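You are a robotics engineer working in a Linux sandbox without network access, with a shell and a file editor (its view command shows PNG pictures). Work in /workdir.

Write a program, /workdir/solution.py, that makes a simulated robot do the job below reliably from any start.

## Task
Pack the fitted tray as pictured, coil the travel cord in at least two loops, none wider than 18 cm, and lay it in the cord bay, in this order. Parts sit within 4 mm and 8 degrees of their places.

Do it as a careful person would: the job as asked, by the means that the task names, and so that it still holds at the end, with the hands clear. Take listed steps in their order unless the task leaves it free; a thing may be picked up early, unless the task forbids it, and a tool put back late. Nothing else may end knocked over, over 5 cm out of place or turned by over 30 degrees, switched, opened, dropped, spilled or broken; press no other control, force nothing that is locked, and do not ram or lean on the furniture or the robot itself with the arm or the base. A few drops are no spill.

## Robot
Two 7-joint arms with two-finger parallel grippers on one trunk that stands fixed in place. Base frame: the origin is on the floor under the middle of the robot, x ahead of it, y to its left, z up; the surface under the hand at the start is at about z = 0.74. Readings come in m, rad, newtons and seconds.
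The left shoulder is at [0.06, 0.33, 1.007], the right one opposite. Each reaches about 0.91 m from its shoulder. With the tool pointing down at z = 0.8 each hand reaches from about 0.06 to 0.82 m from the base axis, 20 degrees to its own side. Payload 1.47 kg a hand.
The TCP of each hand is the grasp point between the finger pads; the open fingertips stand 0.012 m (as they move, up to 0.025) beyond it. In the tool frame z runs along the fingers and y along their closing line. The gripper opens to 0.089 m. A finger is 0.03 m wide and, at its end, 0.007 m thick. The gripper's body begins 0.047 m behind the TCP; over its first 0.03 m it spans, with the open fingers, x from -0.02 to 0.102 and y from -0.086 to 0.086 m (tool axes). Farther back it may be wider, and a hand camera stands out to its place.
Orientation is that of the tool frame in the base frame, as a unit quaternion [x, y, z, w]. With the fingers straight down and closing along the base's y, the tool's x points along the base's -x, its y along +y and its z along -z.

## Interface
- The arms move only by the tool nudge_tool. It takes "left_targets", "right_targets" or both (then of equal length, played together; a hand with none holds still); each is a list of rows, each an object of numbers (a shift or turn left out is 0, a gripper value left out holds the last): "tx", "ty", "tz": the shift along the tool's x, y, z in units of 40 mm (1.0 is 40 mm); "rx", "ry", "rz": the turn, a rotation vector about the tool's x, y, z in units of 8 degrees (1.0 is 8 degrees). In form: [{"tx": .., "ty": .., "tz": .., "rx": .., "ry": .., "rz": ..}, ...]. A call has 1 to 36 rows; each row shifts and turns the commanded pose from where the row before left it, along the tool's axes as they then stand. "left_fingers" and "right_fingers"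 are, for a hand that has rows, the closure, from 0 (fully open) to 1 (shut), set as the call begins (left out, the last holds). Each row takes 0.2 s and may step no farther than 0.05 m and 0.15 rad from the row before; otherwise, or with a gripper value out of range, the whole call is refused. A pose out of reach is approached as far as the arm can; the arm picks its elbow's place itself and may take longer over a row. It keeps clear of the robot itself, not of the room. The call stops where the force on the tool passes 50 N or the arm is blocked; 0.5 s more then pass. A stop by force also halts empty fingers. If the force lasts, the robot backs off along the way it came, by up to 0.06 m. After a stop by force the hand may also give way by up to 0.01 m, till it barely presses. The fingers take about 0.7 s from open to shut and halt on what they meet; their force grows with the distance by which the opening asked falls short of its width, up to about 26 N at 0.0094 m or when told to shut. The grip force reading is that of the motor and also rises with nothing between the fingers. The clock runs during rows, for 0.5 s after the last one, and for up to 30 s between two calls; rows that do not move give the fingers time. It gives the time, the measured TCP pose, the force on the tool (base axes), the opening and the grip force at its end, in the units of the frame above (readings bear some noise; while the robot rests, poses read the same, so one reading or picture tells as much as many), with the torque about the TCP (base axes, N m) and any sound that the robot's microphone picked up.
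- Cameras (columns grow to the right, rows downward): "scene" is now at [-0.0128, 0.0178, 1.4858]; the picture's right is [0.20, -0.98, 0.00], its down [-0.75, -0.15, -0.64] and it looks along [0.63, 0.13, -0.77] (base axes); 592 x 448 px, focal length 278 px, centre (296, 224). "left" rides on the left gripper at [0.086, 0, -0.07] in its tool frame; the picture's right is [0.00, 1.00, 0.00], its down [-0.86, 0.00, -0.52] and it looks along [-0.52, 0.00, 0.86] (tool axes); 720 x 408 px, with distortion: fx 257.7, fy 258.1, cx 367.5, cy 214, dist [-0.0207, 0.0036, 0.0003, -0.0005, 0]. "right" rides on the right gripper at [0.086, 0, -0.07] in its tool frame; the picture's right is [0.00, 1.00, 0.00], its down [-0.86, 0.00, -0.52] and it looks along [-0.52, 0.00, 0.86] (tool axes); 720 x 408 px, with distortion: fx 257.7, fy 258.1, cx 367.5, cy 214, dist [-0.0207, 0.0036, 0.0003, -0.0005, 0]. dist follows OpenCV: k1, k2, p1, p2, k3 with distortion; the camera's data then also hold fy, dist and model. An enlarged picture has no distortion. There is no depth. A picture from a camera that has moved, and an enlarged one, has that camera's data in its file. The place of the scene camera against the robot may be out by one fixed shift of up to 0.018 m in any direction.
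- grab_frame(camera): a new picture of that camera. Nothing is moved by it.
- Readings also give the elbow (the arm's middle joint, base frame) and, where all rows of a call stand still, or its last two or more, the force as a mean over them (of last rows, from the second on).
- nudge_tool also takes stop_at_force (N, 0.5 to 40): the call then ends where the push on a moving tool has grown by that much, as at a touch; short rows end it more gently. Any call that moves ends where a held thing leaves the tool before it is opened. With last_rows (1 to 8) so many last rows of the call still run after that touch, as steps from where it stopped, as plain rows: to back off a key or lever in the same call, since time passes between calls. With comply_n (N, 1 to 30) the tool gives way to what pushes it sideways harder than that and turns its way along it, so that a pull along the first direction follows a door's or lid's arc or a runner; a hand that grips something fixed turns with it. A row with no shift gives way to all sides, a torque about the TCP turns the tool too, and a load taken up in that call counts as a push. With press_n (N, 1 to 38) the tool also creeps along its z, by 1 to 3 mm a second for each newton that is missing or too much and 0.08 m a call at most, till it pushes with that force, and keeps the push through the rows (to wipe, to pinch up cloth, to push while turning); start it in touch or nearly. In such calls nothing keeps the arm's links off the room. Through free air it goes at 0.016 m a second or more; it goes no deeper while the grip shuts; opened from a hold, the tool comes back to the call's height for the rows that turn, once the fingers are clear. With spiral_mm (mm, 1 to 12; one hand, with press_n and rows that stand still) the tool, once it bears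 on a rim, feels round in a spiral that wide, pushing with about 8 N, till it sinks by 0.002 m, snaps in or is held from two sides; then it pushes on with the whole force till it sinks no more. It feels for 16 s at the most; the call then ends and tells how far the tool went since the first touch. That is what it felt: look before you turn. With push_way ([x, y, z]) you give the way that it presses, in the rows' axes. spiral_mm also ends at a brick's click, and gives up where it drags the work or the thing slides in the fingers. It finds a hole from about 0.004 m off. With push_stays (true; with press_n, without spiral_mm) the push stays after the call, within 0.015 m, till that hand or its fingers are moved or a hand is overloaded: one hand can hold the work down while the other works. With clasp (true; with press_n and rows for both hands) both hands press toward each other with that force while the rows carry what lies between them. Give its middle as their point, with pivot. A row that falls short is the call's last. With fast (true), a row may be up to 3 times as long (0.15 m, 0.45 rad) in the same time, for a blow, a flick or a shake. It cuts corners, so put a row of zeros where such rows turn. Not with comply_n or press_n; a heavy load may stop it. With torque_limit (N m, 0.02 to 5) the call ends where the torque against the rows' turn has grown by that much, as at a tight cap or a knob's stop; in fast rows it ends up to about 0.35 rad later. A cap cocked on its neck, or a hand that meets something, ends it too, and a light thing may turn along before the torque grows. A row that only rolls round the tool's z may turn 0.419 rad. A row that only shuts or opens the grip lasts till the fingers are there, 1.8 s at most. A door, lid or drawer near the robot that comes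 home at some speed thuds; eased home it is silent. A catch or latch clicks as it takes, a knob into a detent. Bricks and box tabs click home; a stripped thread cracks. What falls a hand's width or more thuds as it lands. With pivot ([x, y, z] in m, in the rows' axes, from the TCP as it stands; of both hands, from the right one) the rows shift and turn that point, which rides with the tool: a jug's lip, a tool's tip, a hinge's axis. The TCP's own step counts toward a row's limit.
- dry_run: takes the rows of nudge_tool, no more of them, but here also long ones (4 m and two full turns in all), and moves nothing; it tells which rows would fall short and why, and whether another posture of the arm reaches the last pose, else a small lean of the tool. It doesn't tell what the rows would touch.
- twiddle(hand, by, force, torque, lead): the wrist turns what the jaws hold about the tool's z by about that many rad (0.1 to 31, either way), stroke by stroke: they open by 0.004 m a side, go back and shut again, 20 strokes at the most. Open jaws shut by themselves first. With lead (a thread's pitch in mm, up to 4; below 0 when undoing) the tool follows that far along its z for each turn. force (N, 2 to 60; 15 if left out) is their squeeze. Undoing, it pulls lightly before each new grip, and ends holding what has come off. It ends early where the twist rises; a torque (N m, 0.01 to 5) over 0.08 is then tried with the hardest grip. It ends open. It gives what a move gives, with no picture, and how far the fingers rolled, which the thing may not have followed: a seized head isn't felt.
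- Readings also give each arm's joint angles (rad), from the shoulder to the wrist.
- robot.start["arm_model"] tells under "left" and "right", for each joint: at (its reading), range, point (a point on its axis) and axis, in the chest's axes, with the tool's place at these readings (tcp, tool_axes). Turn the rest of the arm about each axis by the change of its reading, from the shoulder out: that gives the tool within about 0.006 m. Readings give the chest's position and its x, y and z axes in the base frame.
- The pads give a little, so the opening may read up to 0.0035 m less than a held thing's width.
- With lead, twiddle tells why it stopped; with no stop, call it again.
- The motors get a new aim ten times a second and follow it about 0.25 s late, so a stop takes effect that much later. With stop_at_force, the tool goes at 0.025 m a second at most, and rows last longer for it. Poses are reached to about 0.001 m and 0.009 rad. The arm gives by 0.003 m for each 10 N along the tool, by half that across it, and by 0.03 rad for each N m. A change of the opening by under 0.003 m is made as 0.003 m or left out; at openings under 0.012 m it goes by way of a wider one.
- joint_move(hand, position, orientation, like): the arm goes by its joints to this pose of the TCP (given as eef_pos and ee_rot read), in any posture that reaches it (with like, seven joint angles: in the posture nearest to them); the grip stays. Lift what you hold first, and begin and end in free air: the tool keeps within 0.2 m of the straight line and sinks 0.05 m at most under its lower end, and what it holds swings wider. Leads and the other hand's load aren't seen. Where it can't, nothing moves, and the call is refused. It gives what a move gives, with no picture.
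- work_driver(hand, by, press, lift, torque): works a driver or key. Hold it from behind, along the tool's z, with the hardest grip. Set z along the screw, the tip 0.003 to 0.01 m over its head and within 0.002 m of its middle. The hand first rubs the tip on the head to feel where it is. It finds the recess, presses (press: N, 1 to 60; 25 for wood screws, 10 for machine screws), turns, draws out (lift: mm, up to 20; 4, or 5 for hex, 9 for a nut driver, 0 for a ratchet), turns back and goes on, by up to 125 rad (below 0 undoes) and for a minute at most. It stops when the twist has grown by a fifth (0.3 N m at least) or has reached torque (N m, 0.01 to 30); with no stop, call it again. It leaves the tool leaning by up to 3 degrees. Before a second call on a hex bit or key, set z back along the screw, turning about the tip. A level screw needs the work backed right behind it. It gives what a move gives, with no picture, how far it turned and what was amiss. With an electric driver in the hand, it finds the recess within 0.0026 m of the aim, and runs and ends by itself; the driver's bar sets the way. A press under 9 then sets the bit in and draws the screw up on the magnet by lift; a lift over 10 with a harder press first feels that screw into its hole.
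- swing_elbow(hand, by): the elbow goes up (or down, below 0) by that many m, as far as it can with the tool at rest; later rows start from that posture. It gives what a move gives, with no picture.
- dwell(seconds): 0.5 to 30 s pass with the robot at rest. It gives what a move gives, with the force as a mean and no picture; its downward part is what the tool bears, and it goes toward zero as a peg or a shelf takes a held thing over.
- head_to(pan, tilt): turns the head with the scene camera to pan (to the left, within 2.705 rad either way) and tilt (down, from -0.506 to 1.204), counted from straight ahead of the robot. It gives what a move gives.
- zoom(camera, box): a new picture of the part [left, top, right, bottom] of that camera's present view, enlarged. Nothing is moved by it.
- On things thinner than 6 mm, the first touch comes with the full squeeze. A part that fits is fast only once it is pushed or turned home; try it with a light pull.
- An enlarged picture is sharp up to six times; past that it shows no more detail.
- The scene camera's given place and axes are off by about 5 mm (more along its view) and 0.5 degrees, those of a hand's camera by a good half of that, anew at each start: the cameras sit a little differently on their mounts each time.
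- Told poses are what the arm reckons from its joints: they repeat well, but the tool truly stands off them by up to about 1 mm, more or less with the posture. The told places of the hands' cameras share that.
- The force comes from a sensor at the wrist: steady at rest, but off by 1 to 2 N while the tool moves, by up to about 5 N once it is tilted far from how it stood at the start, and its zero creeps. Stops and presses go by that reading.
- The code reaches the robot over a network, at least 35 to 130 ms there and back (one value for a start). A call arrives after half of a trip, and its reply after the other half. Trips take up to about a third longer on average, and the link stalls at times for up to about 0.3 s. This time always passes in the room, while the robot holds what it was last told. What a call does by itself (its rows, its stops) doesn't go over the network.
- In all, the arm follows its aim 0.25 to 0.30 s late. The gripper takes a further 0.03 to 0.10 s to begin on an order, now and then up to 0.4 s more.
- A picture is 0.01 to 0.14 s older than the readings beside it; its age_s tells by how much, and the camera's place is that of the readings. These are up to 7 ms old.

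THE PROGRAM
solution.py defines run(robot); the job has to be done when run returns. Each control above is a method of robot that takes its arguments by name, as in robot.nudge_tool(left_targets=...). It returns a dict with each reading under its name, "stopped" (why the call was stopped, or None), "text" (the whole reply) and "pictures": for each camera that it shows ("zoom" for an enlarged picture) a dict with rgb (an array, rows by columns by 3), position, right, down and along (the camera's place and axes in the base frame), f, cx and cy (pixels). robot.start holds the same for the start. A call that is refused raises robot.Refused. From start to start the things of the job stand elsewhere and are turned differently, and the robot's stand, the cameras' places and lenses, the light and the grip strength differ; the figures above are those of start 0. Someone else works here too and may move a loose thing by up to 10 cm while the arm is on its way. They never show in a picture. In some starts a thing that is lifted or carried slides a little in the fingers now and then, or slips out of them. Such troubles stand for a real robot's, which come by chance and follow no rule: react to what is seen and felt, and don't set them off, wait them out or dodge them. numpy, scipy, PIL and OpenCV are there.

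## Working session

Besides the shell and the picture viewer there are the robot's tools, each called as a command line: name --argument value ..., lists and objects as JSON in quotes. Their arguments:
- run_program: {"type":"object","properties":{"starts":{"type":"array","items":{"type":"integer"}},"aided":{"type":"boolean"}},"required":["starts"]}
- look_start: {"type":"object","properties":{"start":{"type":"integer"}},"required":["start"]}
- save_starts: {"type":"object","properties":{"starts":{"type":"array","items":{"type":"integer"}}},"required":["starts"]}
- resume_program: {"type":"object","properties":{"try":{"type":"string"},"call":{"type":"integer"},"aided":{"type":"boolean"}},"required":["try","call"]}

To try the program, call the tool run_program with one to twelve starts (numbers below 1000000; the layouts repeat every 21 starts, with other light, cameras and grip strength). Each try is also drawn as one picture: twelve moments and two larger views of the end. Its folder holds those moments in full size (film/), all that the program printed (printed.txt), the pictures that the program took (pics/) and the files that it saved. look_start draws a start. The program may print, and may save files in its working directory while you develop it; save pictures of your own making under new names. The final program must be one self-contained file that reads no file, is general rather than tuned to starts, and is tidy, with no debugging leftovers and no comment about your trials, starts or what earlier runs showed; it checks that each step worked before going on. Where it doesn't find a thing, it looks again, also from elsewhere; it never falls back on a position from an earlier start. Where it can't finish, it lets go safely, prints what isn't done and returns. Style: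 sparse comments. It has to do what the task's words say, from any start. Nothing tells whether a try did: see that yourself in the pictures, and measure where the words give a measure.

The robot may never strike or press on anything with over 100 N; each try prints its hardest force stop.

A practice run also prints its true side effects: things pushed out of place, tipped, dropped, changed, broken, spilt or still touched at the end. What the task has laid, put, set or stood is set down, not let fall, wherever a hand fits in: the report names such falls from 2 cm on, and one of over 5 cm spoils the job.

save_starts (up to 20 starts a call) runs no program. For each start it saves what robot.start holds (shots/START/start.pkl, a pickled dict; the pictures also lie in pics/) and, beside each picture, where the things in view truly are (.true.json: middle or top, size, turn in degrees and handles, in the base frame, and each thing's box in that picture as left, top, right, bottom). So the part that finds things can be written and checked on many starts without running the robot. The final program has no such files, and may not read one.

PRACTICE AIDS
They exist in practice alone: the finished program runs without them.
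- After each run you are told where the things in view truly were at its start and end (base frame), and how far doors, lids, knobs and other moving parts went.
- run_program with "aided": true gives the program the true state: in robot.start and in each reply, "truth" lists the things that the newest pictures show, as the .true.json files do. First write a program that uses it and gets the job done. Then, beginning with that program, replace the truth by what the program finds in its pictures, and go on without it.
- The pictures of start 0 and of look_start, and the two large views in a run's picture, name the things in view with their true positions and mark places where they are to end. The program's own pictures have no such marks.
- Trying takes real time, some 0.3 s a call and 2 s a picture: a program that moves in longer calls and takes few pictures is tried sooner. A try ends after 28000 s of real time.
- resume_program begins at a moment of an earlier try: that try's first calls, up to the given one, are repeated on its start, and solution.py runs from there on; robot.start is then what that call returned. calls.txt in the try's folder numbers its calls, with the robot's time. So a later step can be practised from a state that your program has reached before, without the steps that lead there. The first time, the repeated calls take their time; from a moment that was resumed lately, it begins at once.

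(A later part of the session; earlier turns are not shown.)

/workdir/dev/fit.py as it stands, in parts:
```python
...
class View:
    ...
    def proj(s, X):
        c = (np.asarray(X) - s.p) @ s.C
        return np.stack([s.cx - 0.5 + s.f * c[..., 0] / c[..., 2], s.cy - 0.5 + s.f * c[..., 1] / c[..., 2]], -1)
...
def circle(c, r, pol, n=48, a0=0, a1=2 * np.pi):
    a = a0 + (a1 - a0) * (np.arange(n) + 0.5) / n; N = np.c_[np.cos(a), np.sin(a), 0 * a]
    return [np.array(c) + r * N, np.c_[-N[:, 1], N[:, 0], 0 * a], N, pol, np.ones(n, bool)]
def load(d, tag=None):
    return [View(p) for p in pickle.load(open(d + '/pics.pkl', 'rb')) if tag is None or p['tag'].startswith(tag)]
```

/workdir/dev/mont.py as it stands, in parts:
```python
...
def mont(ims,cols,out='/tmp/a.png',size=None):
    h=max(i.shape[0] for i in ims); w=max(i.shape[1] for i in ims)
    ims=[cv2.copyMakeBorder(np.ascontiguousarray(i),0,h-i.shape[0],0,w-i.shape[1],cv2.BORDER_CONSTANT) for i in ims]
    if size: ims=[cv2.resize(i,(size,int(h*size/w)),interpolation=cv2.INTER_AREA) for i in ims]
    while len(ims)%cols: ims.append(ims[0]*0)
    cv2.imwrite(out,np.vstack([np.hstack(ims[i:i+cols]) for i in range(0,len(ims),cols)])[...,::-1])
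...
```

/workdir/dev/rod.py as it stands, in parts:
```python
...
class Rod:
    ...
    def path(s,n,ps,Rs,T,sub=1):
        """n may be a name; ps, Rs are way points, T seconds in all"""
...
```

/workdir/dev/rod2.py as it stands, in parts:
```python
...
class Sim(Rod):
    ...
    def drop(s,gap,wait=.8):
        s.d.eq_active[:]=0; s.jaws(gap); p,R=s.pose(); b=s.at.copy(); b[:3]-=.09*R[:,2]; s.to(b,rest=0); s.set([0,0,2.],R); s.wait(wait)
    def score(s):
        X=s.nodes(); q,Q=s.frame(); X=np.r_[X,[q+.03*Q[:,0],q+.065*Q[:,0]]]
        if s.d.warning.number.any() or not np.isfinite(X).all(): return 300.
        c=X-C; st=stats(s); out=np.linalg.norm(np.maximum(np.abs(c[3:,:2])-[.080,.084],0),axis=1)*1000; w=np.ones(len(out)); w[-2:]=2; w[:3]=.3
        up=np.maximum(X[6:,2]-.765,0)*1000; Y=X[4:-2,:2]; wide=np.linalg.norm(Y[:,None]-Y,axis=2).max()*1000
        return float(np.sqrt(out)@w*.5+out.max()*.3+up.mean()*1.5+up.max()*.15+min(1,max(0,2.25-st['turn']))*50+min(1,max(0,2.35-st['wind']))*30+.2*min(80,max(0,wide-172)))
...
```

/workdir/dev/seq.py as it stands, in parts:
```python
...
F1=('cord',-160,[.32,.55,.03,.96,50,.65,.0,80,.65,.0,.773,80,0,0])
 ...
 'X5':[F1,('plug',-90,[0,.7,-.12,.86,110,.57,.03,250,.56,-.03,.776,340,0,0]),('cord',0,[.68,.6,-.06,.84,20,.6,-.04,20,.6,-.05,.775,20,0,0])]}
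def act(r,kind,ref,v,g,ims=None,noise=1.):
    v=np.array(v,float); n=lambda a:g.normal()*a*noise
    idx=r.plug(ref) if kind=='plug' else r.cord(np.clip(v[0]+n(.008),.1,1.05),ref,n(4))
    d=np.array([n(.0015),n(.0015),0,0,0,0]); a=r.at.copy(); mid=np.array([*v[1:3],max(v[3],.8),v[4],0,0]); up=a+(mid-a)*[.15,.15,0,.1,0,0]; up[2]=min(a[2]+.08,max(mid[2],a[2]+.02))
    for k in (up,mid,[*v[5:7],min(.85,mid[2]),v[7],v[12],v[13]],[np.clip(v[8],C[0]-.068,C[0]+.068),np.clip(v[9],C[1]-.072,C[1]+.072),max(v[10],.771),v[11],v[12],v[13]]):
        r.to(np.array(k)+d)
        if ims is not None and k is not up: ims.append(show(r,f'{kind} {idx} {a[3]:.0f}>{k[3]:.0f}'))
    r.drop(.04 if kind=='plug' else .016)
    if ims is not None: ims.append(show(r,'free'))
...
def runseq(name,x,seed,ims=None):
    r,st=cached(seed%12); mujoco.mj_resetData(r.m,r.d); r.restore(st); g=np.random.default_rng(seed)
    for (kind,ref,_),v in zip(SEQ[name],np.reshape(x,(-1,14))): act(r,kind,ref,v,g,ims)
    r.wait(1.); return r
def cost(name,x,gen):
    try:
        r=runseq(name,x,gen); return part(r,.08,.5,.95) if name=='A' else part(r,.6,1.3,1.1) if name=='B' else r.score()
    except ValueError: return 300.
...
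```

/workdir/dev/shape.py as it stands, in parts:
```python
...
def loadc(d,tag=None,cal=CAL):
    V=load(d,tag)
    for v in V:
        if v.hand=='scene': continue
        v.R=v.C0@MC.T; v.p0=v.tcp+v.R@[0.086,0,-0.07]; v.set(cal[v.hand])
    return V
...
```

View /tmp/a.png

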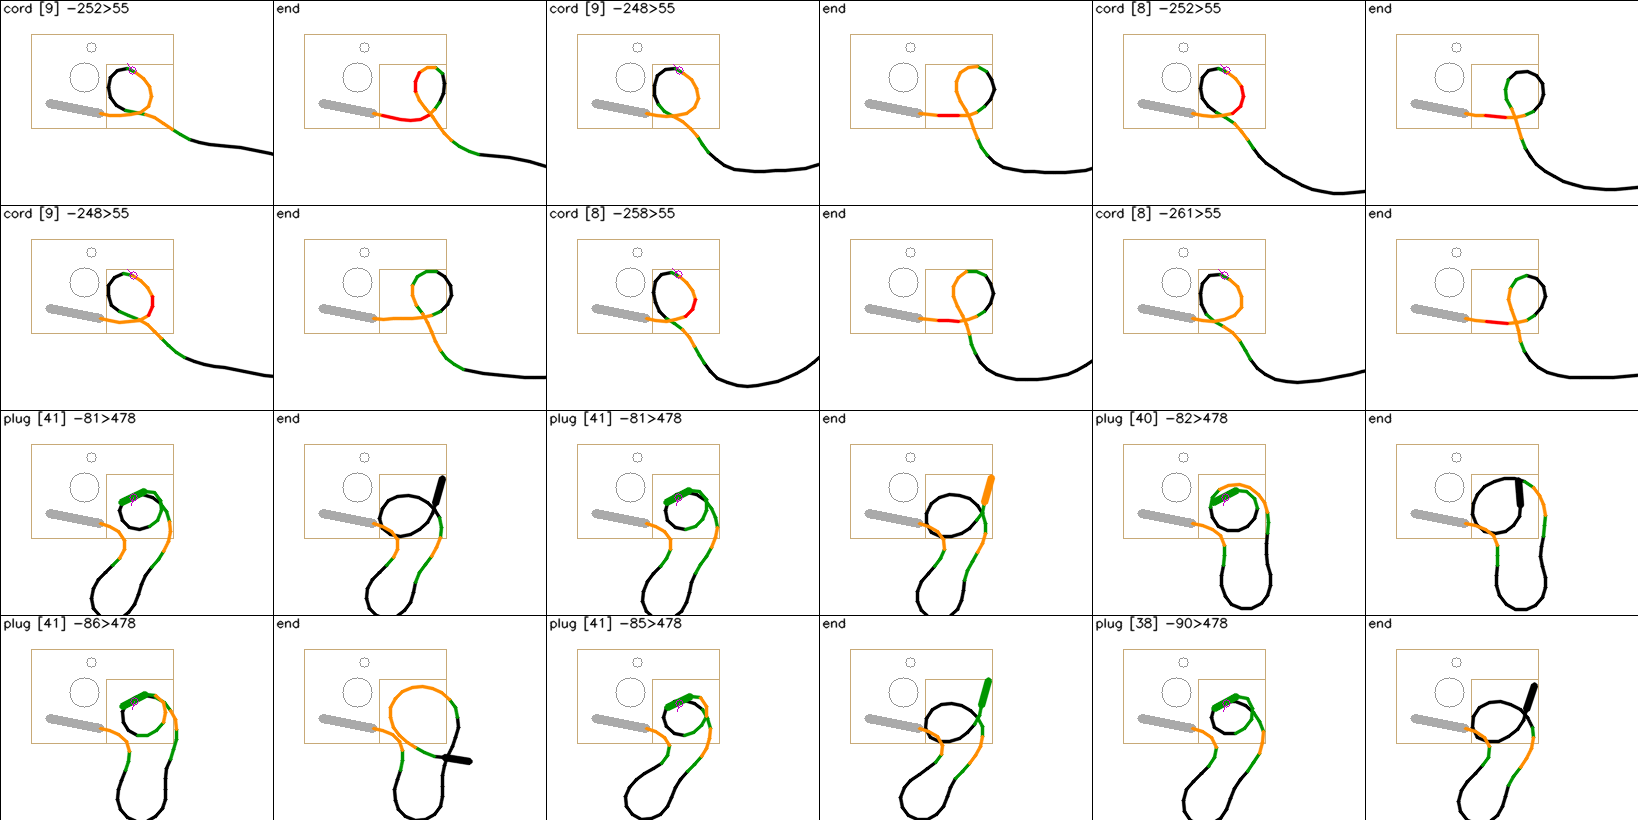

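```bash
cd /workdir && python3 - <<'E'
s=open('dev/seq.py').read()
a=s.index("F1=("); b=s.index("def act(")
s=s[:a]+'''F1=('cord',-200,[.255,.59,.003,.94,15,.64,-.035,110,.66,.025,.785,58,-15,-14])
PL=('plug',-90,[0,.66,-.08,.83,125,.57,.03,235,.56,-.02,.773,250,0,0])
SEQ={'A':[F1],
 'X4':[F1,('cord',-90,[.86,.56,-.02,.95,110,.62,.05,130,.62,.06,.777,140,0,0])],
 'X1':[F1,('cord',-90,[.8,.56,-.02,.95,90,.635,.05,90,.635,.05,.777,100,0,0]),('plug',-40,[0,.6,-.08,.8,0,.61,-.03,40,.62,-.02,.777,60,0,0])],
 'X5':[F1,('plug',-90,[0,.68,-.12,.85,100,.58,.04,200,.55,.0,.778,245,0,0]),('plug',220,[0,.55,-.0,.8,290,.58,-.03,380,.61,-.01,.778,450,0,0])],
 'X2':[PL,('plug',200,[0,.55,.02,.8,260,.56,-.02,340,.59,.0,.773,440,0,0]),('cord',-200,[.26,.59,.0,.94,15,.64,-.03,100,.66,.02,.785,58,-10,-10])],
 'X6':[F1,('cord',-90,[.68,.56,-.03,.92,0,.6,-.03,20,.62,-.04,.777,40,0,0]),('plug',60,[0,.66,.0,.85,150,.57,.04,240,.56,-.02,.777,330,0,0])]}
'''+s[b:]
s=s.replace("    r.drop(.04 if","    r.bad+=max(0,abs(r.at[3]-a[3])-335)*.3+max(0,np.hypot(v[12],v[13])-25)*.5+(not idx)*20\n    r.drop(.04 if")
s=s.replace("g=np.random.default_rng(seed)\n    for","g=np.random.default_rng(seed); r.bad=0\n    for").replace("else r.score()","else r.score()+r.bad")
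open('dev/seq.py','w').write(s)
E
rm -f dev/opt_X*; nohup python3 dev/seq.py 780 X4 X1 X5 X2 X6 > /tmp/opt1.log 2>&1 &
cd /workdir; cat dev/tray2.py; sed -n 45,80p dev/fit.py; sed -n 40,70p dev/shape.py; python3 - <<'E'
import pickle
s=pickle.load(open('/workdir/shots/0/start.pkl','rb'))
print(s.keys()); print(s['arm_model']['left']); print({k:(v if k!='rgb' else v.shape) for k,v in s['pictures']['left'].items()}); print({k:(v if k!='rgb' else v.shape) for k,v in s['pictures']['scene'].items()})
E
```

```text
from fit import *; from mont import mont
V=load('runs/005_start0','tray')
MC=np.array([[0,1,0],[-0.8565,0,-0.5161],[-0.5161,0,0.8565]]).T
def model(P,v):
    c=np.array([0.625,0.11,0.74]); a,b=P['half']; h=P['h'][0]; parts=[]
    for sx in (-1,1):
        parts.append(line(c+[sx*a,-b+.02,h],c+[sx*a,b-.02,h],[sx,0,0],2,40,sx*(v.p[0]-c[0])<a-0.01))
        parts.append(line(c+[-a+.02,sx*b,h],c+[a-.02,sx*b,h],[0,sx,0],2,30,sx*(v.p[1]-c[1])<b-0.01))
    for k,n in (('noz',40),('spr',32),('dif',60)):
        x,y,z,ro,ri=P[k]
        parts.append(circle(c+[x,y,z],ro,1,n)); parts.append(circle(c+[x,y,z],ri,-1,n))
    x,y,z,a,b=P['ada']
    for sx in (-1,1):
        parts.append(line(c+[x+sx*a,y-b+.005,z],c+[x+sx*a,y+b-.005,z],[sx,0,0],1,10))
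        parts.append(line(c+[x-a+.005,y+sx*b,z],c+[x+a-.005,y+sx*b,z],[0,sx,0],1,10))
    x0,x1,y0,y1,z=P['div']
    parts+= [line(c+[x0,-0.17,z],c+[x0,-0.02,z],[-1,0,0],1,20),line(c+[x1,-0.17,z],c+[x1,-0.02,z],[1,0,0],1,20),line(c+[-0.04,y0,z],c+[0.035,y0,z],[0,-1,0],1,12),line(c+[-0.04,y1,z],c+[0.035,y1,z],[0,1,0],1,12)]
    return cat(parts)
if __name__=='__main__':
  for mode in ('cam','tcp'):
    P=pickle.load(open('dev/P1.pkl','rb'))
    P.update(noz=[0.088,0.149,0.017,0.030,0.028],spr=[0.0875,0.028,0.017,0.019,0.017],dif=[0.0085,0.0475,0.017,0.045,0.043],ada=[0.0875,0.0845,0.017,0.0215,0.024],div=[0.043,0.047,-0.012,-0.008,0.025],off=[0,0],sh=[0,0,0],shr=[0,0,0])
    for v in V:
        v.cxy=getattr(v,'cxy',(v.cx,v.cy))
        if mode=='tcp': v.p0=v.tcp+v.R@[0.086,0,-0.07]; v.C0=v.R@Rot.from_matrix(MC).as_matrix()
    def su(P,v):
        v.set(P[v.hand]); v.cx,v.cy=v.cxy+P['off']; v.p=v.p+P['sh' if v.hand=='left' else 'shr']
    P=fit(V,model,P,['noz','spr','dif','ada','div'],[2.5],su,verbose=False)
    P=fit(V,model,P,['left','right','h','half','noz','spr','dif','ada','div'],[2.5,2,2],su)
    print(mode,{k:(x*1000).round(2).tolist() for k,x in P.items()})
    pickle.dump(P,open(f'dev/P2{mode}.pkl','wb'))
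    for v in V:
        Q=dict(P); Q['sh']=np.zeros(3); Q['shr']=np.zeros(3); k='sh' if v.hand=='left' else 'shr'
        Q=fit([v],model,Q,[k],[2,2],su,verbose=False); print((Q[k]*1000).round(2),end=' ')
    print()
    """P dict of arrays; model(P, v) -> X, T, N, pol, vis"""
    P = {k: np.atleast_1d(np.array(x, float)) for k, x in P.items()}
    def pack(): return np.concatenate([P[k] for k in free])
    def unpack(x):
        i = 0
        for k in free: P[k] = x[i:i + len(P[k])].copy(); i += len(P[k])
        if setup:
            for v in views: setup(P, v)
    for reach in reaches:
        x0 = pack(); unpack(x0); M = []
        for v in views:
            X, T, N, pol, vis = model(P, v); m, n, ok = search(v, (X, T), N, pol, reach, mingrad); M.append((m, n, ok & vis))
        def res(x):
            unpack(x)
            return np.concatenate([((v.proj(model(P, v)[0]) - m) * n).sum(1)[ok] for v, (m, n, ok) in zip(views, M)] + [(x - x0) * 30])
        r = least_squares(res, x0, loss='cauchy', f_scale=max(scale, reach / 6), x_scale=0.001, max_nfev=12, diff_step=None); unpack(r.x)
        if verbose: print('reach', reach, 'n', len(r.fun), 'med', np.median(np.abs(r.fun)).round(3), 'inl', (np.abs(r.fun) < 1).mean().round(2))
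    return P
def draw(v, X, vis=None, k=1, col=(255, 0, 0)):
    im = cv2.resize(v.rgb, None, fx=k, fy=k, interpolation=cv2.INTER_CUBIC)
    uv = v.proj(X if vis is None else X[vis])
    for u in (uv + 0.5) * k - 0.5:
        if np.all(np.abs(u) < 1e4): cv2.circle(im, tuple(np.round(u * 16).astype(int)), 12, col, -1, cv2.LINE_AA, 4)
    return im
def cat(parts):
    out = []
    for i in range(5):
        out.append(np.concatenate([np.broadcast_to(p[i], (len(p[0]), 3) if i < 3 else len(p[0])) for p in parts]))
    return out
def line(a, b, N, pol, n=10, vis=True):
    a, b = np.array(a, float), np.array(b, float); t = (np.arange(n) + 0.5)[:, None] / n
    return a + t * (b - a), (b - a) / np.linalg.norm(b - a), np.array(N, float), pol, vis
def circle(c, r, pol, n=48, a0=0, a1=2 * np.pi):
    a = a0 + (a1 - a0) * (np.arange(n) + 0.5) / n; N = np.c_[np.cos(a), np.sin(a), 0 * a]
    return [np.array(c) + r * N, np.c_[-N[:, 1], N[:, 0], 0 * a], N, pol, np.ones(n, bool)]
def load(d, tag=None):
        for k in free: P[k]=x[i:i+len(P[k])].copy(); i+=len(P[k])
    for reach in reaches:
        x0=np.concatenate([P[k] for k in free]); M=[]
        for j,v in enumerate(views):
            pc=build(P,j); W=np.concatenate(pc); a,b,t,n=outline(v,pc,step,nfree); t=t[:,None]
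            m,ok=search2(v,v.proj(W[a]*(1-t)+W[b]*t),n,reach); M.append((a[ok],b[ok],t[ok],n[ok],m[ok]))
        def res(x):
            unpack(x); o=[]
            for j,(v,(a,b,t,n,m)) in enumerate(zip(views,M)):
                W=np.concatenate(build(P,j)); o.append(((v.proj(W[a]*(1-t)+W[b]*t)-m)*n).sum(1))
            return np.concatenate(o+[(x-x0)*reg])
        r=least_squares(res,x0,loss='cauchy',f_scale=max(.5,reach/6),x_scale=.001,max_nfev=8); unpack(r.x)
    print('n',len(r.fun),'med',np.median(np.abs(r.fun)).round(3),'inl',(np.abs(r.fun)<1).mean().round(2))
    return P
def show(views,build,P,nfree=0):
    ims=[]
    for j,v in enumerate(views):
        pc=build(P,j); W=np.concatenate(pc); a,b,t,n=outline(v,pc,6,nfree); t=t[:,None]
        ims.append(draw(v,W[a]*(1-t)+W[b]*t,col=(0,255,0)))
    return ims
def pr(P): print({k:(x*1000).round(2).tolist() for k,x in P.items()})
def Rz(a): return Rot.from_euler('z',a).as_matrix()
dict_keys(['stopped', 'text', 'time', 'left_eef_pos', 'left_ee_rot', 'left_wrist_force', 'left_ft_torque', 'left_finger_gap', 'left_gripper_force', 'left_joint angles', 'left_elbow', 'right_eef_pos', 'right_ee_rot', 'right_wrist_force', 'right_ft_torque', 'right_finger_gap', 'right_gripper_force', 'right_joint angles', 'right_elbow', 'chest position', 'chest axes', 'head pan, tilt', 'pictures', 'arm_model'])
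{'at': [0.7477, -0.27855, -0.09721, 2.0073, -0.02688, 1.41249, -2.48308], 'range': [[-3.05433, 3.05433], [-2.02458, 2.05949], [-3.05433, 3.05433], [-0.05236, 3.15905], [-3.05433, 3.05433], [-1.65806, 3.10669], [-3.05433, 3.05433]], 'point': [[0.06, 0.33, 0.0], [0.06, 0.33, 0.0], [0.0009, 0.3848, 0.2817], [0.0412, 0.3543, 0.2961], [0.3197, 0.1416, 0.3183], [0.3197, 0.1416, 0.3183], [0.3797, 0.0951, 0.2212]], 'axis': [[0.0, 0.0, -1.0], [0.68, 0.7332, 0.0], [0.2016, -0.1869, -0.9615], [0.6083, 0.7933, -0.0267], [-0.7809, 0.6042, 0.1585], [0.6119, 0.7909, -0.0001], [0.0008, -0.0005, 1.0]], 'slides': [False, False, False, False, False, False, False], 'tcp': [0.3796, 0.0952, 0.0714], 'tool_axes': [[-1.0, -0.0001, 0.0008], [-0.0001, 1.0, 0.0005], [-0.0008, 0.0005, -1.0]]}
{'position': array([0.2926, 0.0964, 1.1483]), 'right': array([-7.e-04,  1.e+00,  2.e-03]), 'down': array([ 8.565e-01, -5.000e-04,  5.161e-01]), 'along': array([ 0.5161,  0.002 , -0.8565]), 'f': 257.7, 'cx': 367.5, 'cy': 214.0, 'fy': 258.1, 'dist': array([-0.0207,  0.0036,  0.0003, -0.0005,  0.    ]), 'model': 'radial', 'age_s': 0.117, 'rgb': (408, 720, 3)}
{'position': array([-0.0128,  0.0178,  1.4858]), 'right': array([ 0.1963, -0.9805,  0.    ]), 'down': array([-0.7501, -0.1502, -0.644 ]), 'along': array([ 0.6315,  0.1264, -0.765 ]), 'f': 278.1, 'cx': 296.0, 'cy': 224.0, 'age_s': 0.113, 'rgb': (448, 592, 3)}
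```

```bash
cd /workdir && python3 - <<'E'
import sys; sys.path.insert(0,'dev')
from shape import *
V=loadc('runs/005_start0','fingers')
ims=[]
for v in V[:6]:
    print(v.tag,v.box,v.f,v.cx,v.cy,v.gap,v.rgb.shape)
    im=np.clip((v.rgb/255.)**.55*255,0,255).astype(np.uint8).copy(); g=v.gap; z0=0.012+np.sqrt(.055**2-(g/2-.009)**2)-.04204
    for s in (-1,1):
        for x in (-.015,.015):
            for y in (0,.007):
                for z in (0,-.01,-.02,-.03):
                    u=v.proj(v.tcp+v.R@[x,s*(g/2+y),z0+z]); cv2.circle(im,tuple(np.round(u*16).astype(int)),24,(255,0,0) if y==0 else (0,255,0),-1,cv2.LINE_AA,4)
    ims.append(im)
mont(ims,2)
E
tail -n 3 /tmp/opt1.log | cut -c1-250
```

```text
fingers0 None 257.7 367.5 214.0 0.0889 (408, 720, 3)
fingers0z [187, 204, 547, 408] 506.1 360.3 21.8 0.0889 (411, 720, 3)
fingers0.5 None 257.7 367.5 214.0 0.0444 (408, 720, 3)
fingers0.5z [187, 204, 547, 408] 506.1 360.3 21.8 0.0444 (411, 720, 3)
fingers1 None 257.7 367.5 214.0 0.0 (408, 720, 3)
fingers1z [187, 204, 547, 408] 506.1 360.3 21.8 0.0 (411, 720, 3)
10 58.81 109.14 s 0.8 [0.288, 0.616, 0.019, 0.962, -7.862, 0.671, -0.042, 105.582, 0.646, 0.041, 0.786, 17.994, -4.964, -13.003, 0.853, 0.571, 0.021, 0.949, 117.416, 0.607, 0.049, 132.578, 0.646, 0.09, 0.769, 135.614, -6.233, 0.351]
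11 88.79 141.78 s 0.8 [0.287, 0.626, 0.018, 0.953, -7.664, 0.673, -0.044, 112.539, 0.653, 0.038, 0.786, 23.028, -3.478, -18.525, 0.855, 0.57, 0.016, 0.968, 123.846, 0.614, 0.05, 135.248, 0.648, 0.094, 0.77, 142.268, -8.319, 0.402]
12 62.0 119.21 s 0.79 [0.292, 0.632, 0.017, 0.954, -4.275, 0.674, -0.054, 99.858, 0.651, 0.036, 0.787, 28.324, -4.794, -16.189, 0.851, 0.567, 0.002, 0.981, 117.098, 0.61, 0.048, 135.671, 0.648, 0.09, 0.769, 141.652, -6.807, 0.574]
```

View /tmp/a.png

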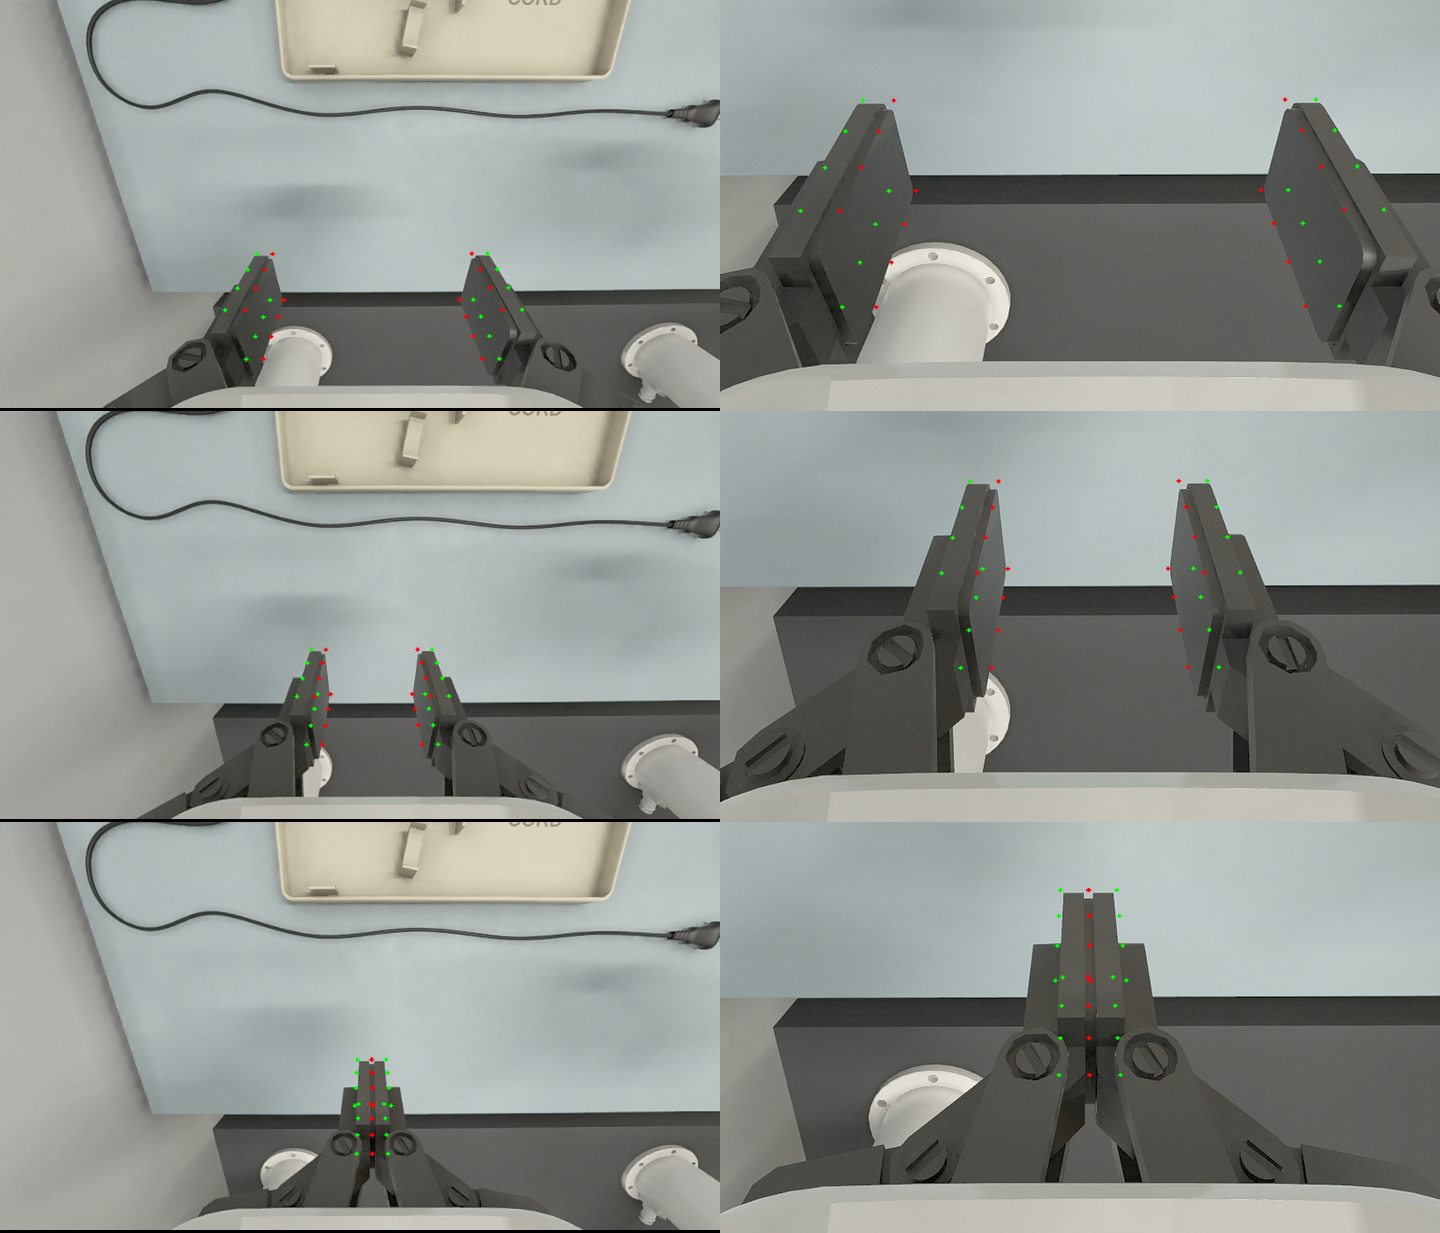

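```bash
cd /workdir; cat dev/base.py; cat dev/exp.py
```

```text
import numpy as np, cv2, pickle
from scipy.spatial.transform import Rotation as Rot

def aim(yaw=0.0, pitch=0.0, roll=0.0):
    """tool leaning forward by pitch toward heading yaw, camera on the far side when roll is 0"""
    return Rot.from_euler('ZYZ', [yaw, -pitch, roll]).as_matrix() @ np.diag([1., -1., -1.])

class Chain:
    def __init__(s, start, h):
        g = 1 if h == 'left' else -1; y = 0.33 * g; c = np.zeros(3)
        m = dict(at=[0] * 7, range=[[-3.05433, 3.05433], [-2.02458, 2.05949], [-3.05433, 3.05433], [-0.05236, 3.15905], [-3.05433, 3.05433], [-1.65806, 3.10669], [-3.05433, 3.05433]],
                 point=[[.06, y, 1.007], [.06, y, 1.007], [.06, y, 1.3], [.1125, y, 1.3], [.035, y, 1.6425], [.035, y, 1.6425], [-.041, y, 1.7395]],
                 axis=[[0, 0, -g], [0, 1., 0]] * 3 + [[0, 0, -g]], tcp=[-.041, y, 1.8893], tool_axes=np.diag([-1., -1, 1]))
        s.at = np.array(m['at']); s.lo, s.hi = np.array(m['range']).T
        s.pt = np.array(m['point']) + c; s.ax = np.array(m['axis']); s.ax /= np.linalg.norm(s.ax, axis=1)[:, None]
        s.tcp = np.array(m['tcp']) + c; s.R = Rot.from_matrix(np.array(m['tool_axes']).T).as_matrix()
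        s.K = np.array([np.cross(np.eye(3), a) for a in s.ax]); s.sign = np.sign(s.ax[0, 2])
    def fk(s, q):
        q = np.atleast_2d(q); n = len(q)
        R = np.tile(np.eye(3), (n, 1, 1)); t = np.zeros((n, 3)); P = np.zeros((n, 7, 3)); A = np.zeros((n, 7, 3))
        for i in range(7):
            P[:, i] = R @ s.pt[i] + t; A[:, i] = R @ s.ax[i]
            d = (q[:, i] - s.at[i])[:, None, None]
            R = R @ (np.eye(3) + np.sin(d) * s.K[i] + (1 - np.cos(d)) * (s.K[i] @ s.K[i]))
            t = P[:, i] - R @ s.pt[i]
        return R @ s.tcp + t, R @ s.R, P, A
    def ik(s, p, R, q=None, iters=60):
        p = np.atleast_2d(p); R = R.reshape(-1, 3, 3); n = len(p)
        if q is None:
            d = p - s.pt[0]; head = np.arctan2(d[:, 1], d[:, 0])
            q = np.tile([0, 0.3, 0, 1.5, 0, 1.3, 0.], (n, 1)); q[:, 0] = s.sign * head
            _, R0, _, A = s.fk(q)
            q[:, 6] = np.arctan2(np.einsum('ni,ni->n', np.cross(R0[:, :, 0], R[:, :, 0]), A[:, 6]), np.einsum('ni,ni->n', R0[:, :, 0], R[:, :, 0]))
        q = np.array(np.broadcast_to(q, (n, 7)))
        for it in range(iters):
            t, Q, P, A = s.fk(q)
            e = np.c_[p - t, 0.3 * Rot.from_matrix(R @ Q.transpose(0, 2, 1)).as_rotvec()]
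            J = np.concatenate([np.cross(A, t[:, None] - P), 0.3 * A], 2).transpose(0, 2, 1)
            z = np.zeros((n, 7)); z[:, 2] = -0.3 * q[:, 2] * (it < iters - 8)
            w = np.linalg.solve(J @ J.transpose(0, 2, 1) + 4e-4 * np.eye(6), (e - np.einsum('nij,nj->ni', J, z))[..., None])
            dq = z + (J.transpose(0, 2, 1) @ w)[..., 0]
            dq *= np.minimum(1, 0.4 / (np.abs(dq).max(1) + 1e-9))[:, None]
            q = np.clip(q + dq, s.lo + 0.05, s.hi - 0.05)
        return q, np.linalg.norm(e, axis=1)

class Bot:
    def __init__(s, robot):
        s.r = robot; s.last = robot.start; s.n = 0; s.pics = []
        s.ch = {h: Chain(robot.start, h) for h in ('left', 'right')}
    def pose(s, h):
        return np.array(s.last[h+'_eef_pos']), Rot.from_quat(s.last[h+'_ee_rot']).as_matrix()
    def rows(s, p, R, q, Q, step=0.04, turn=0.13, n=None):
        rv = Rot.from_matrix(R.T @ Q).as_rotvec()
        n = n or max(1, int(np.ceil(max(np.linalg.norm(q-p)/step, np.linalg.norm(rv)/turn))))
        out = []
        for i in range(n):
            Ri = R @ Rot.from_rotvec(rv*i/n).as_matrix()
            d = Ri.T @ (q-p)/n/0.04; w = np.degrees(rv/n)/8
            out.append(dict(tx=d[0], ty=d[1], tz=d[2], rx=w[0], ry=w[1], rz=w[2]))
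        return [{k: float(v) for k, v in r.items()} for r in out]
    def report(s, h, q, Q):
        p, R = s.pose(h)
        print(h, 'to', np.round(q,3), 'err mm', np.round((p-q)*1000,1), 'deg', np.round(np.degrees(Rot.from_matrix(R.T@Q).magnitude()),2), s.last['stopped'], 't', s.last['time'], np.round(s.last[h+'_joint angles'],2))
    def move(s, h, q, Q=None, fingers=None, step=0.04, **kw):
        p, R = s.pose(h); q = np.array(q, float)
        Q = R if Q is None else Q
        rows = s.rows(p, R, q, Q, step)
        for i in range(0, len(rows), 36):
            a = {h+'_targets': rows[i:i+36]}
            if fingers is not None: a[h+'_fingers'] = fingers
            s.last = s.r.nudge_tool(**a, **kw)
            if s.last['stopped']: break
        s.report(h, q, Q)
        return s.last
    def jump(s, h, p, R):
        p = np.array(p, float)
        q, e = s.ch[h].ik(p, R)
        if e[0] > 0.002: print('no ik', h, p, e); return False
        try:
            s.last = s.r.joint_move(hand=h, position=[float(v) for v in p], orientation=[float(v) for v in Rot.from_matrix(R).as_quat()], like=[float(v) for v in q[0]])
        except s.r.Refused as x:
            print('refused', x); return False
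        s.report(h, p, R); return True
    def fingers(s, h, c):
        s.last = s.r.nudge_tool(**{h+'_targets': [{}], h+'_fingers': c})
        print(h, 'gap', s.last[h+'_finger_gap'], 'force', s.last[h+'_gripper_force'], 't', s.last['time'])
    def snap(s, h, tag, box=None):
        r = s.r.zoom(camera=h, box=[int(v) for v in box]) if box is not None else s.r.grab_frame(camera=h)
        pic = dict(r['pictures']['zoom' if box is not None else h])
        pic['tag'] = tag; pic['hand'] = h; pic['box'] = box
        if h != 'scene': pic['tcp'], pic['R'] = s.pose(h); pic['gap'] = s.last[h+'_finger_gap']
        s.pics.append(pic); return pic
    def close_up(s, h, tag, point, size):
        p, R = s.pose(h)
        c = R.T @ (np.array(point) - p) - [0.086, 0, -0.07]
        z = c @ [-0.516, 0, 0.8565]; u = 367.5 + 257.7 * c[1] / z; v = 214 + 258.1 * (c @ [-0.8565, 0, -0.516]) / z
        hh = np.clip(257.7 * size / z / 2, 34, 204); w = hh * 720 / 408
        u = np.clip(u, w, 720 - w); v = np.clip(v, hh, 408 - hh)
        return s.snap(h, tag, [u - w, v - hh, u + w, v + hh])
    def dump(s):
        pickle.dump(s.pics, open('pics.pkl', 'wb'))
def truth(robot):
    return {t['name']: t for t in robot.start['truth']}

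def here(robot):
    robot.start.update({k: v for k, v in robot.dwell(seconds=0.5).items() if k != 'pictures'})
def run(robot):
    here(robot); b = Bot(robot); log = []
    def shot(tag):
        b.snap('scene', tag, [130, 130, 430, 357]); b.snap('left', tag)
    def go(x, y, z, h, tag=None):
        b.move('right', [x, y, z], aim(np.radians(h)), step=0.03); log.append((x, y, z, h, tag))
        if tag: robot.dwell(seconds=0.5); shot(tag)
    robot.head_to(pan=0.0, tilt=0.87)
    b.jump('left', [0.27, 0.36, 1.05], aim(-1.0, 1.2))
    c = np.array([0.527, -0.256, 0.748]); a = np.radians(-26)
    d = np.array([np.cos(a), np.sin(a), 0]); p = c - 0.006 * d + [0, 0, 0.018]
    b.jump('right', p + [0, 0, 0.1], aim(a)); b.fingers('right', 0.45)
    go(*p, -26); b.fingers('right', 1); go(p[0], p[1], .87, -26)
    go(.40, -.55, .85, -90, 'a'); go(.42, -.3, .80, -90, 'b'); go(.45, -.25, 1.25, -90, 'c'); go(.45, -.25, 1.25, 0); go(.45, -.25, 1.25, 90, 'd')
    go(.45, -.45, 1.2, 150, 'e'); go(.55, -.1, 1.0, 180, 'f'); go(.586, 0.012, .88, 200, 'g'); go(.586, 0.012, .773, 200, 'h')
    b.fingers('right', 0.4); go(.586, 0.012, .9, 200, 'i')
    T = {t['name']: t for t in robot.grab_frame(camera='right')['truth']}; print(T.get('travel dryer plug'))
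    print(log); b.dump()
```

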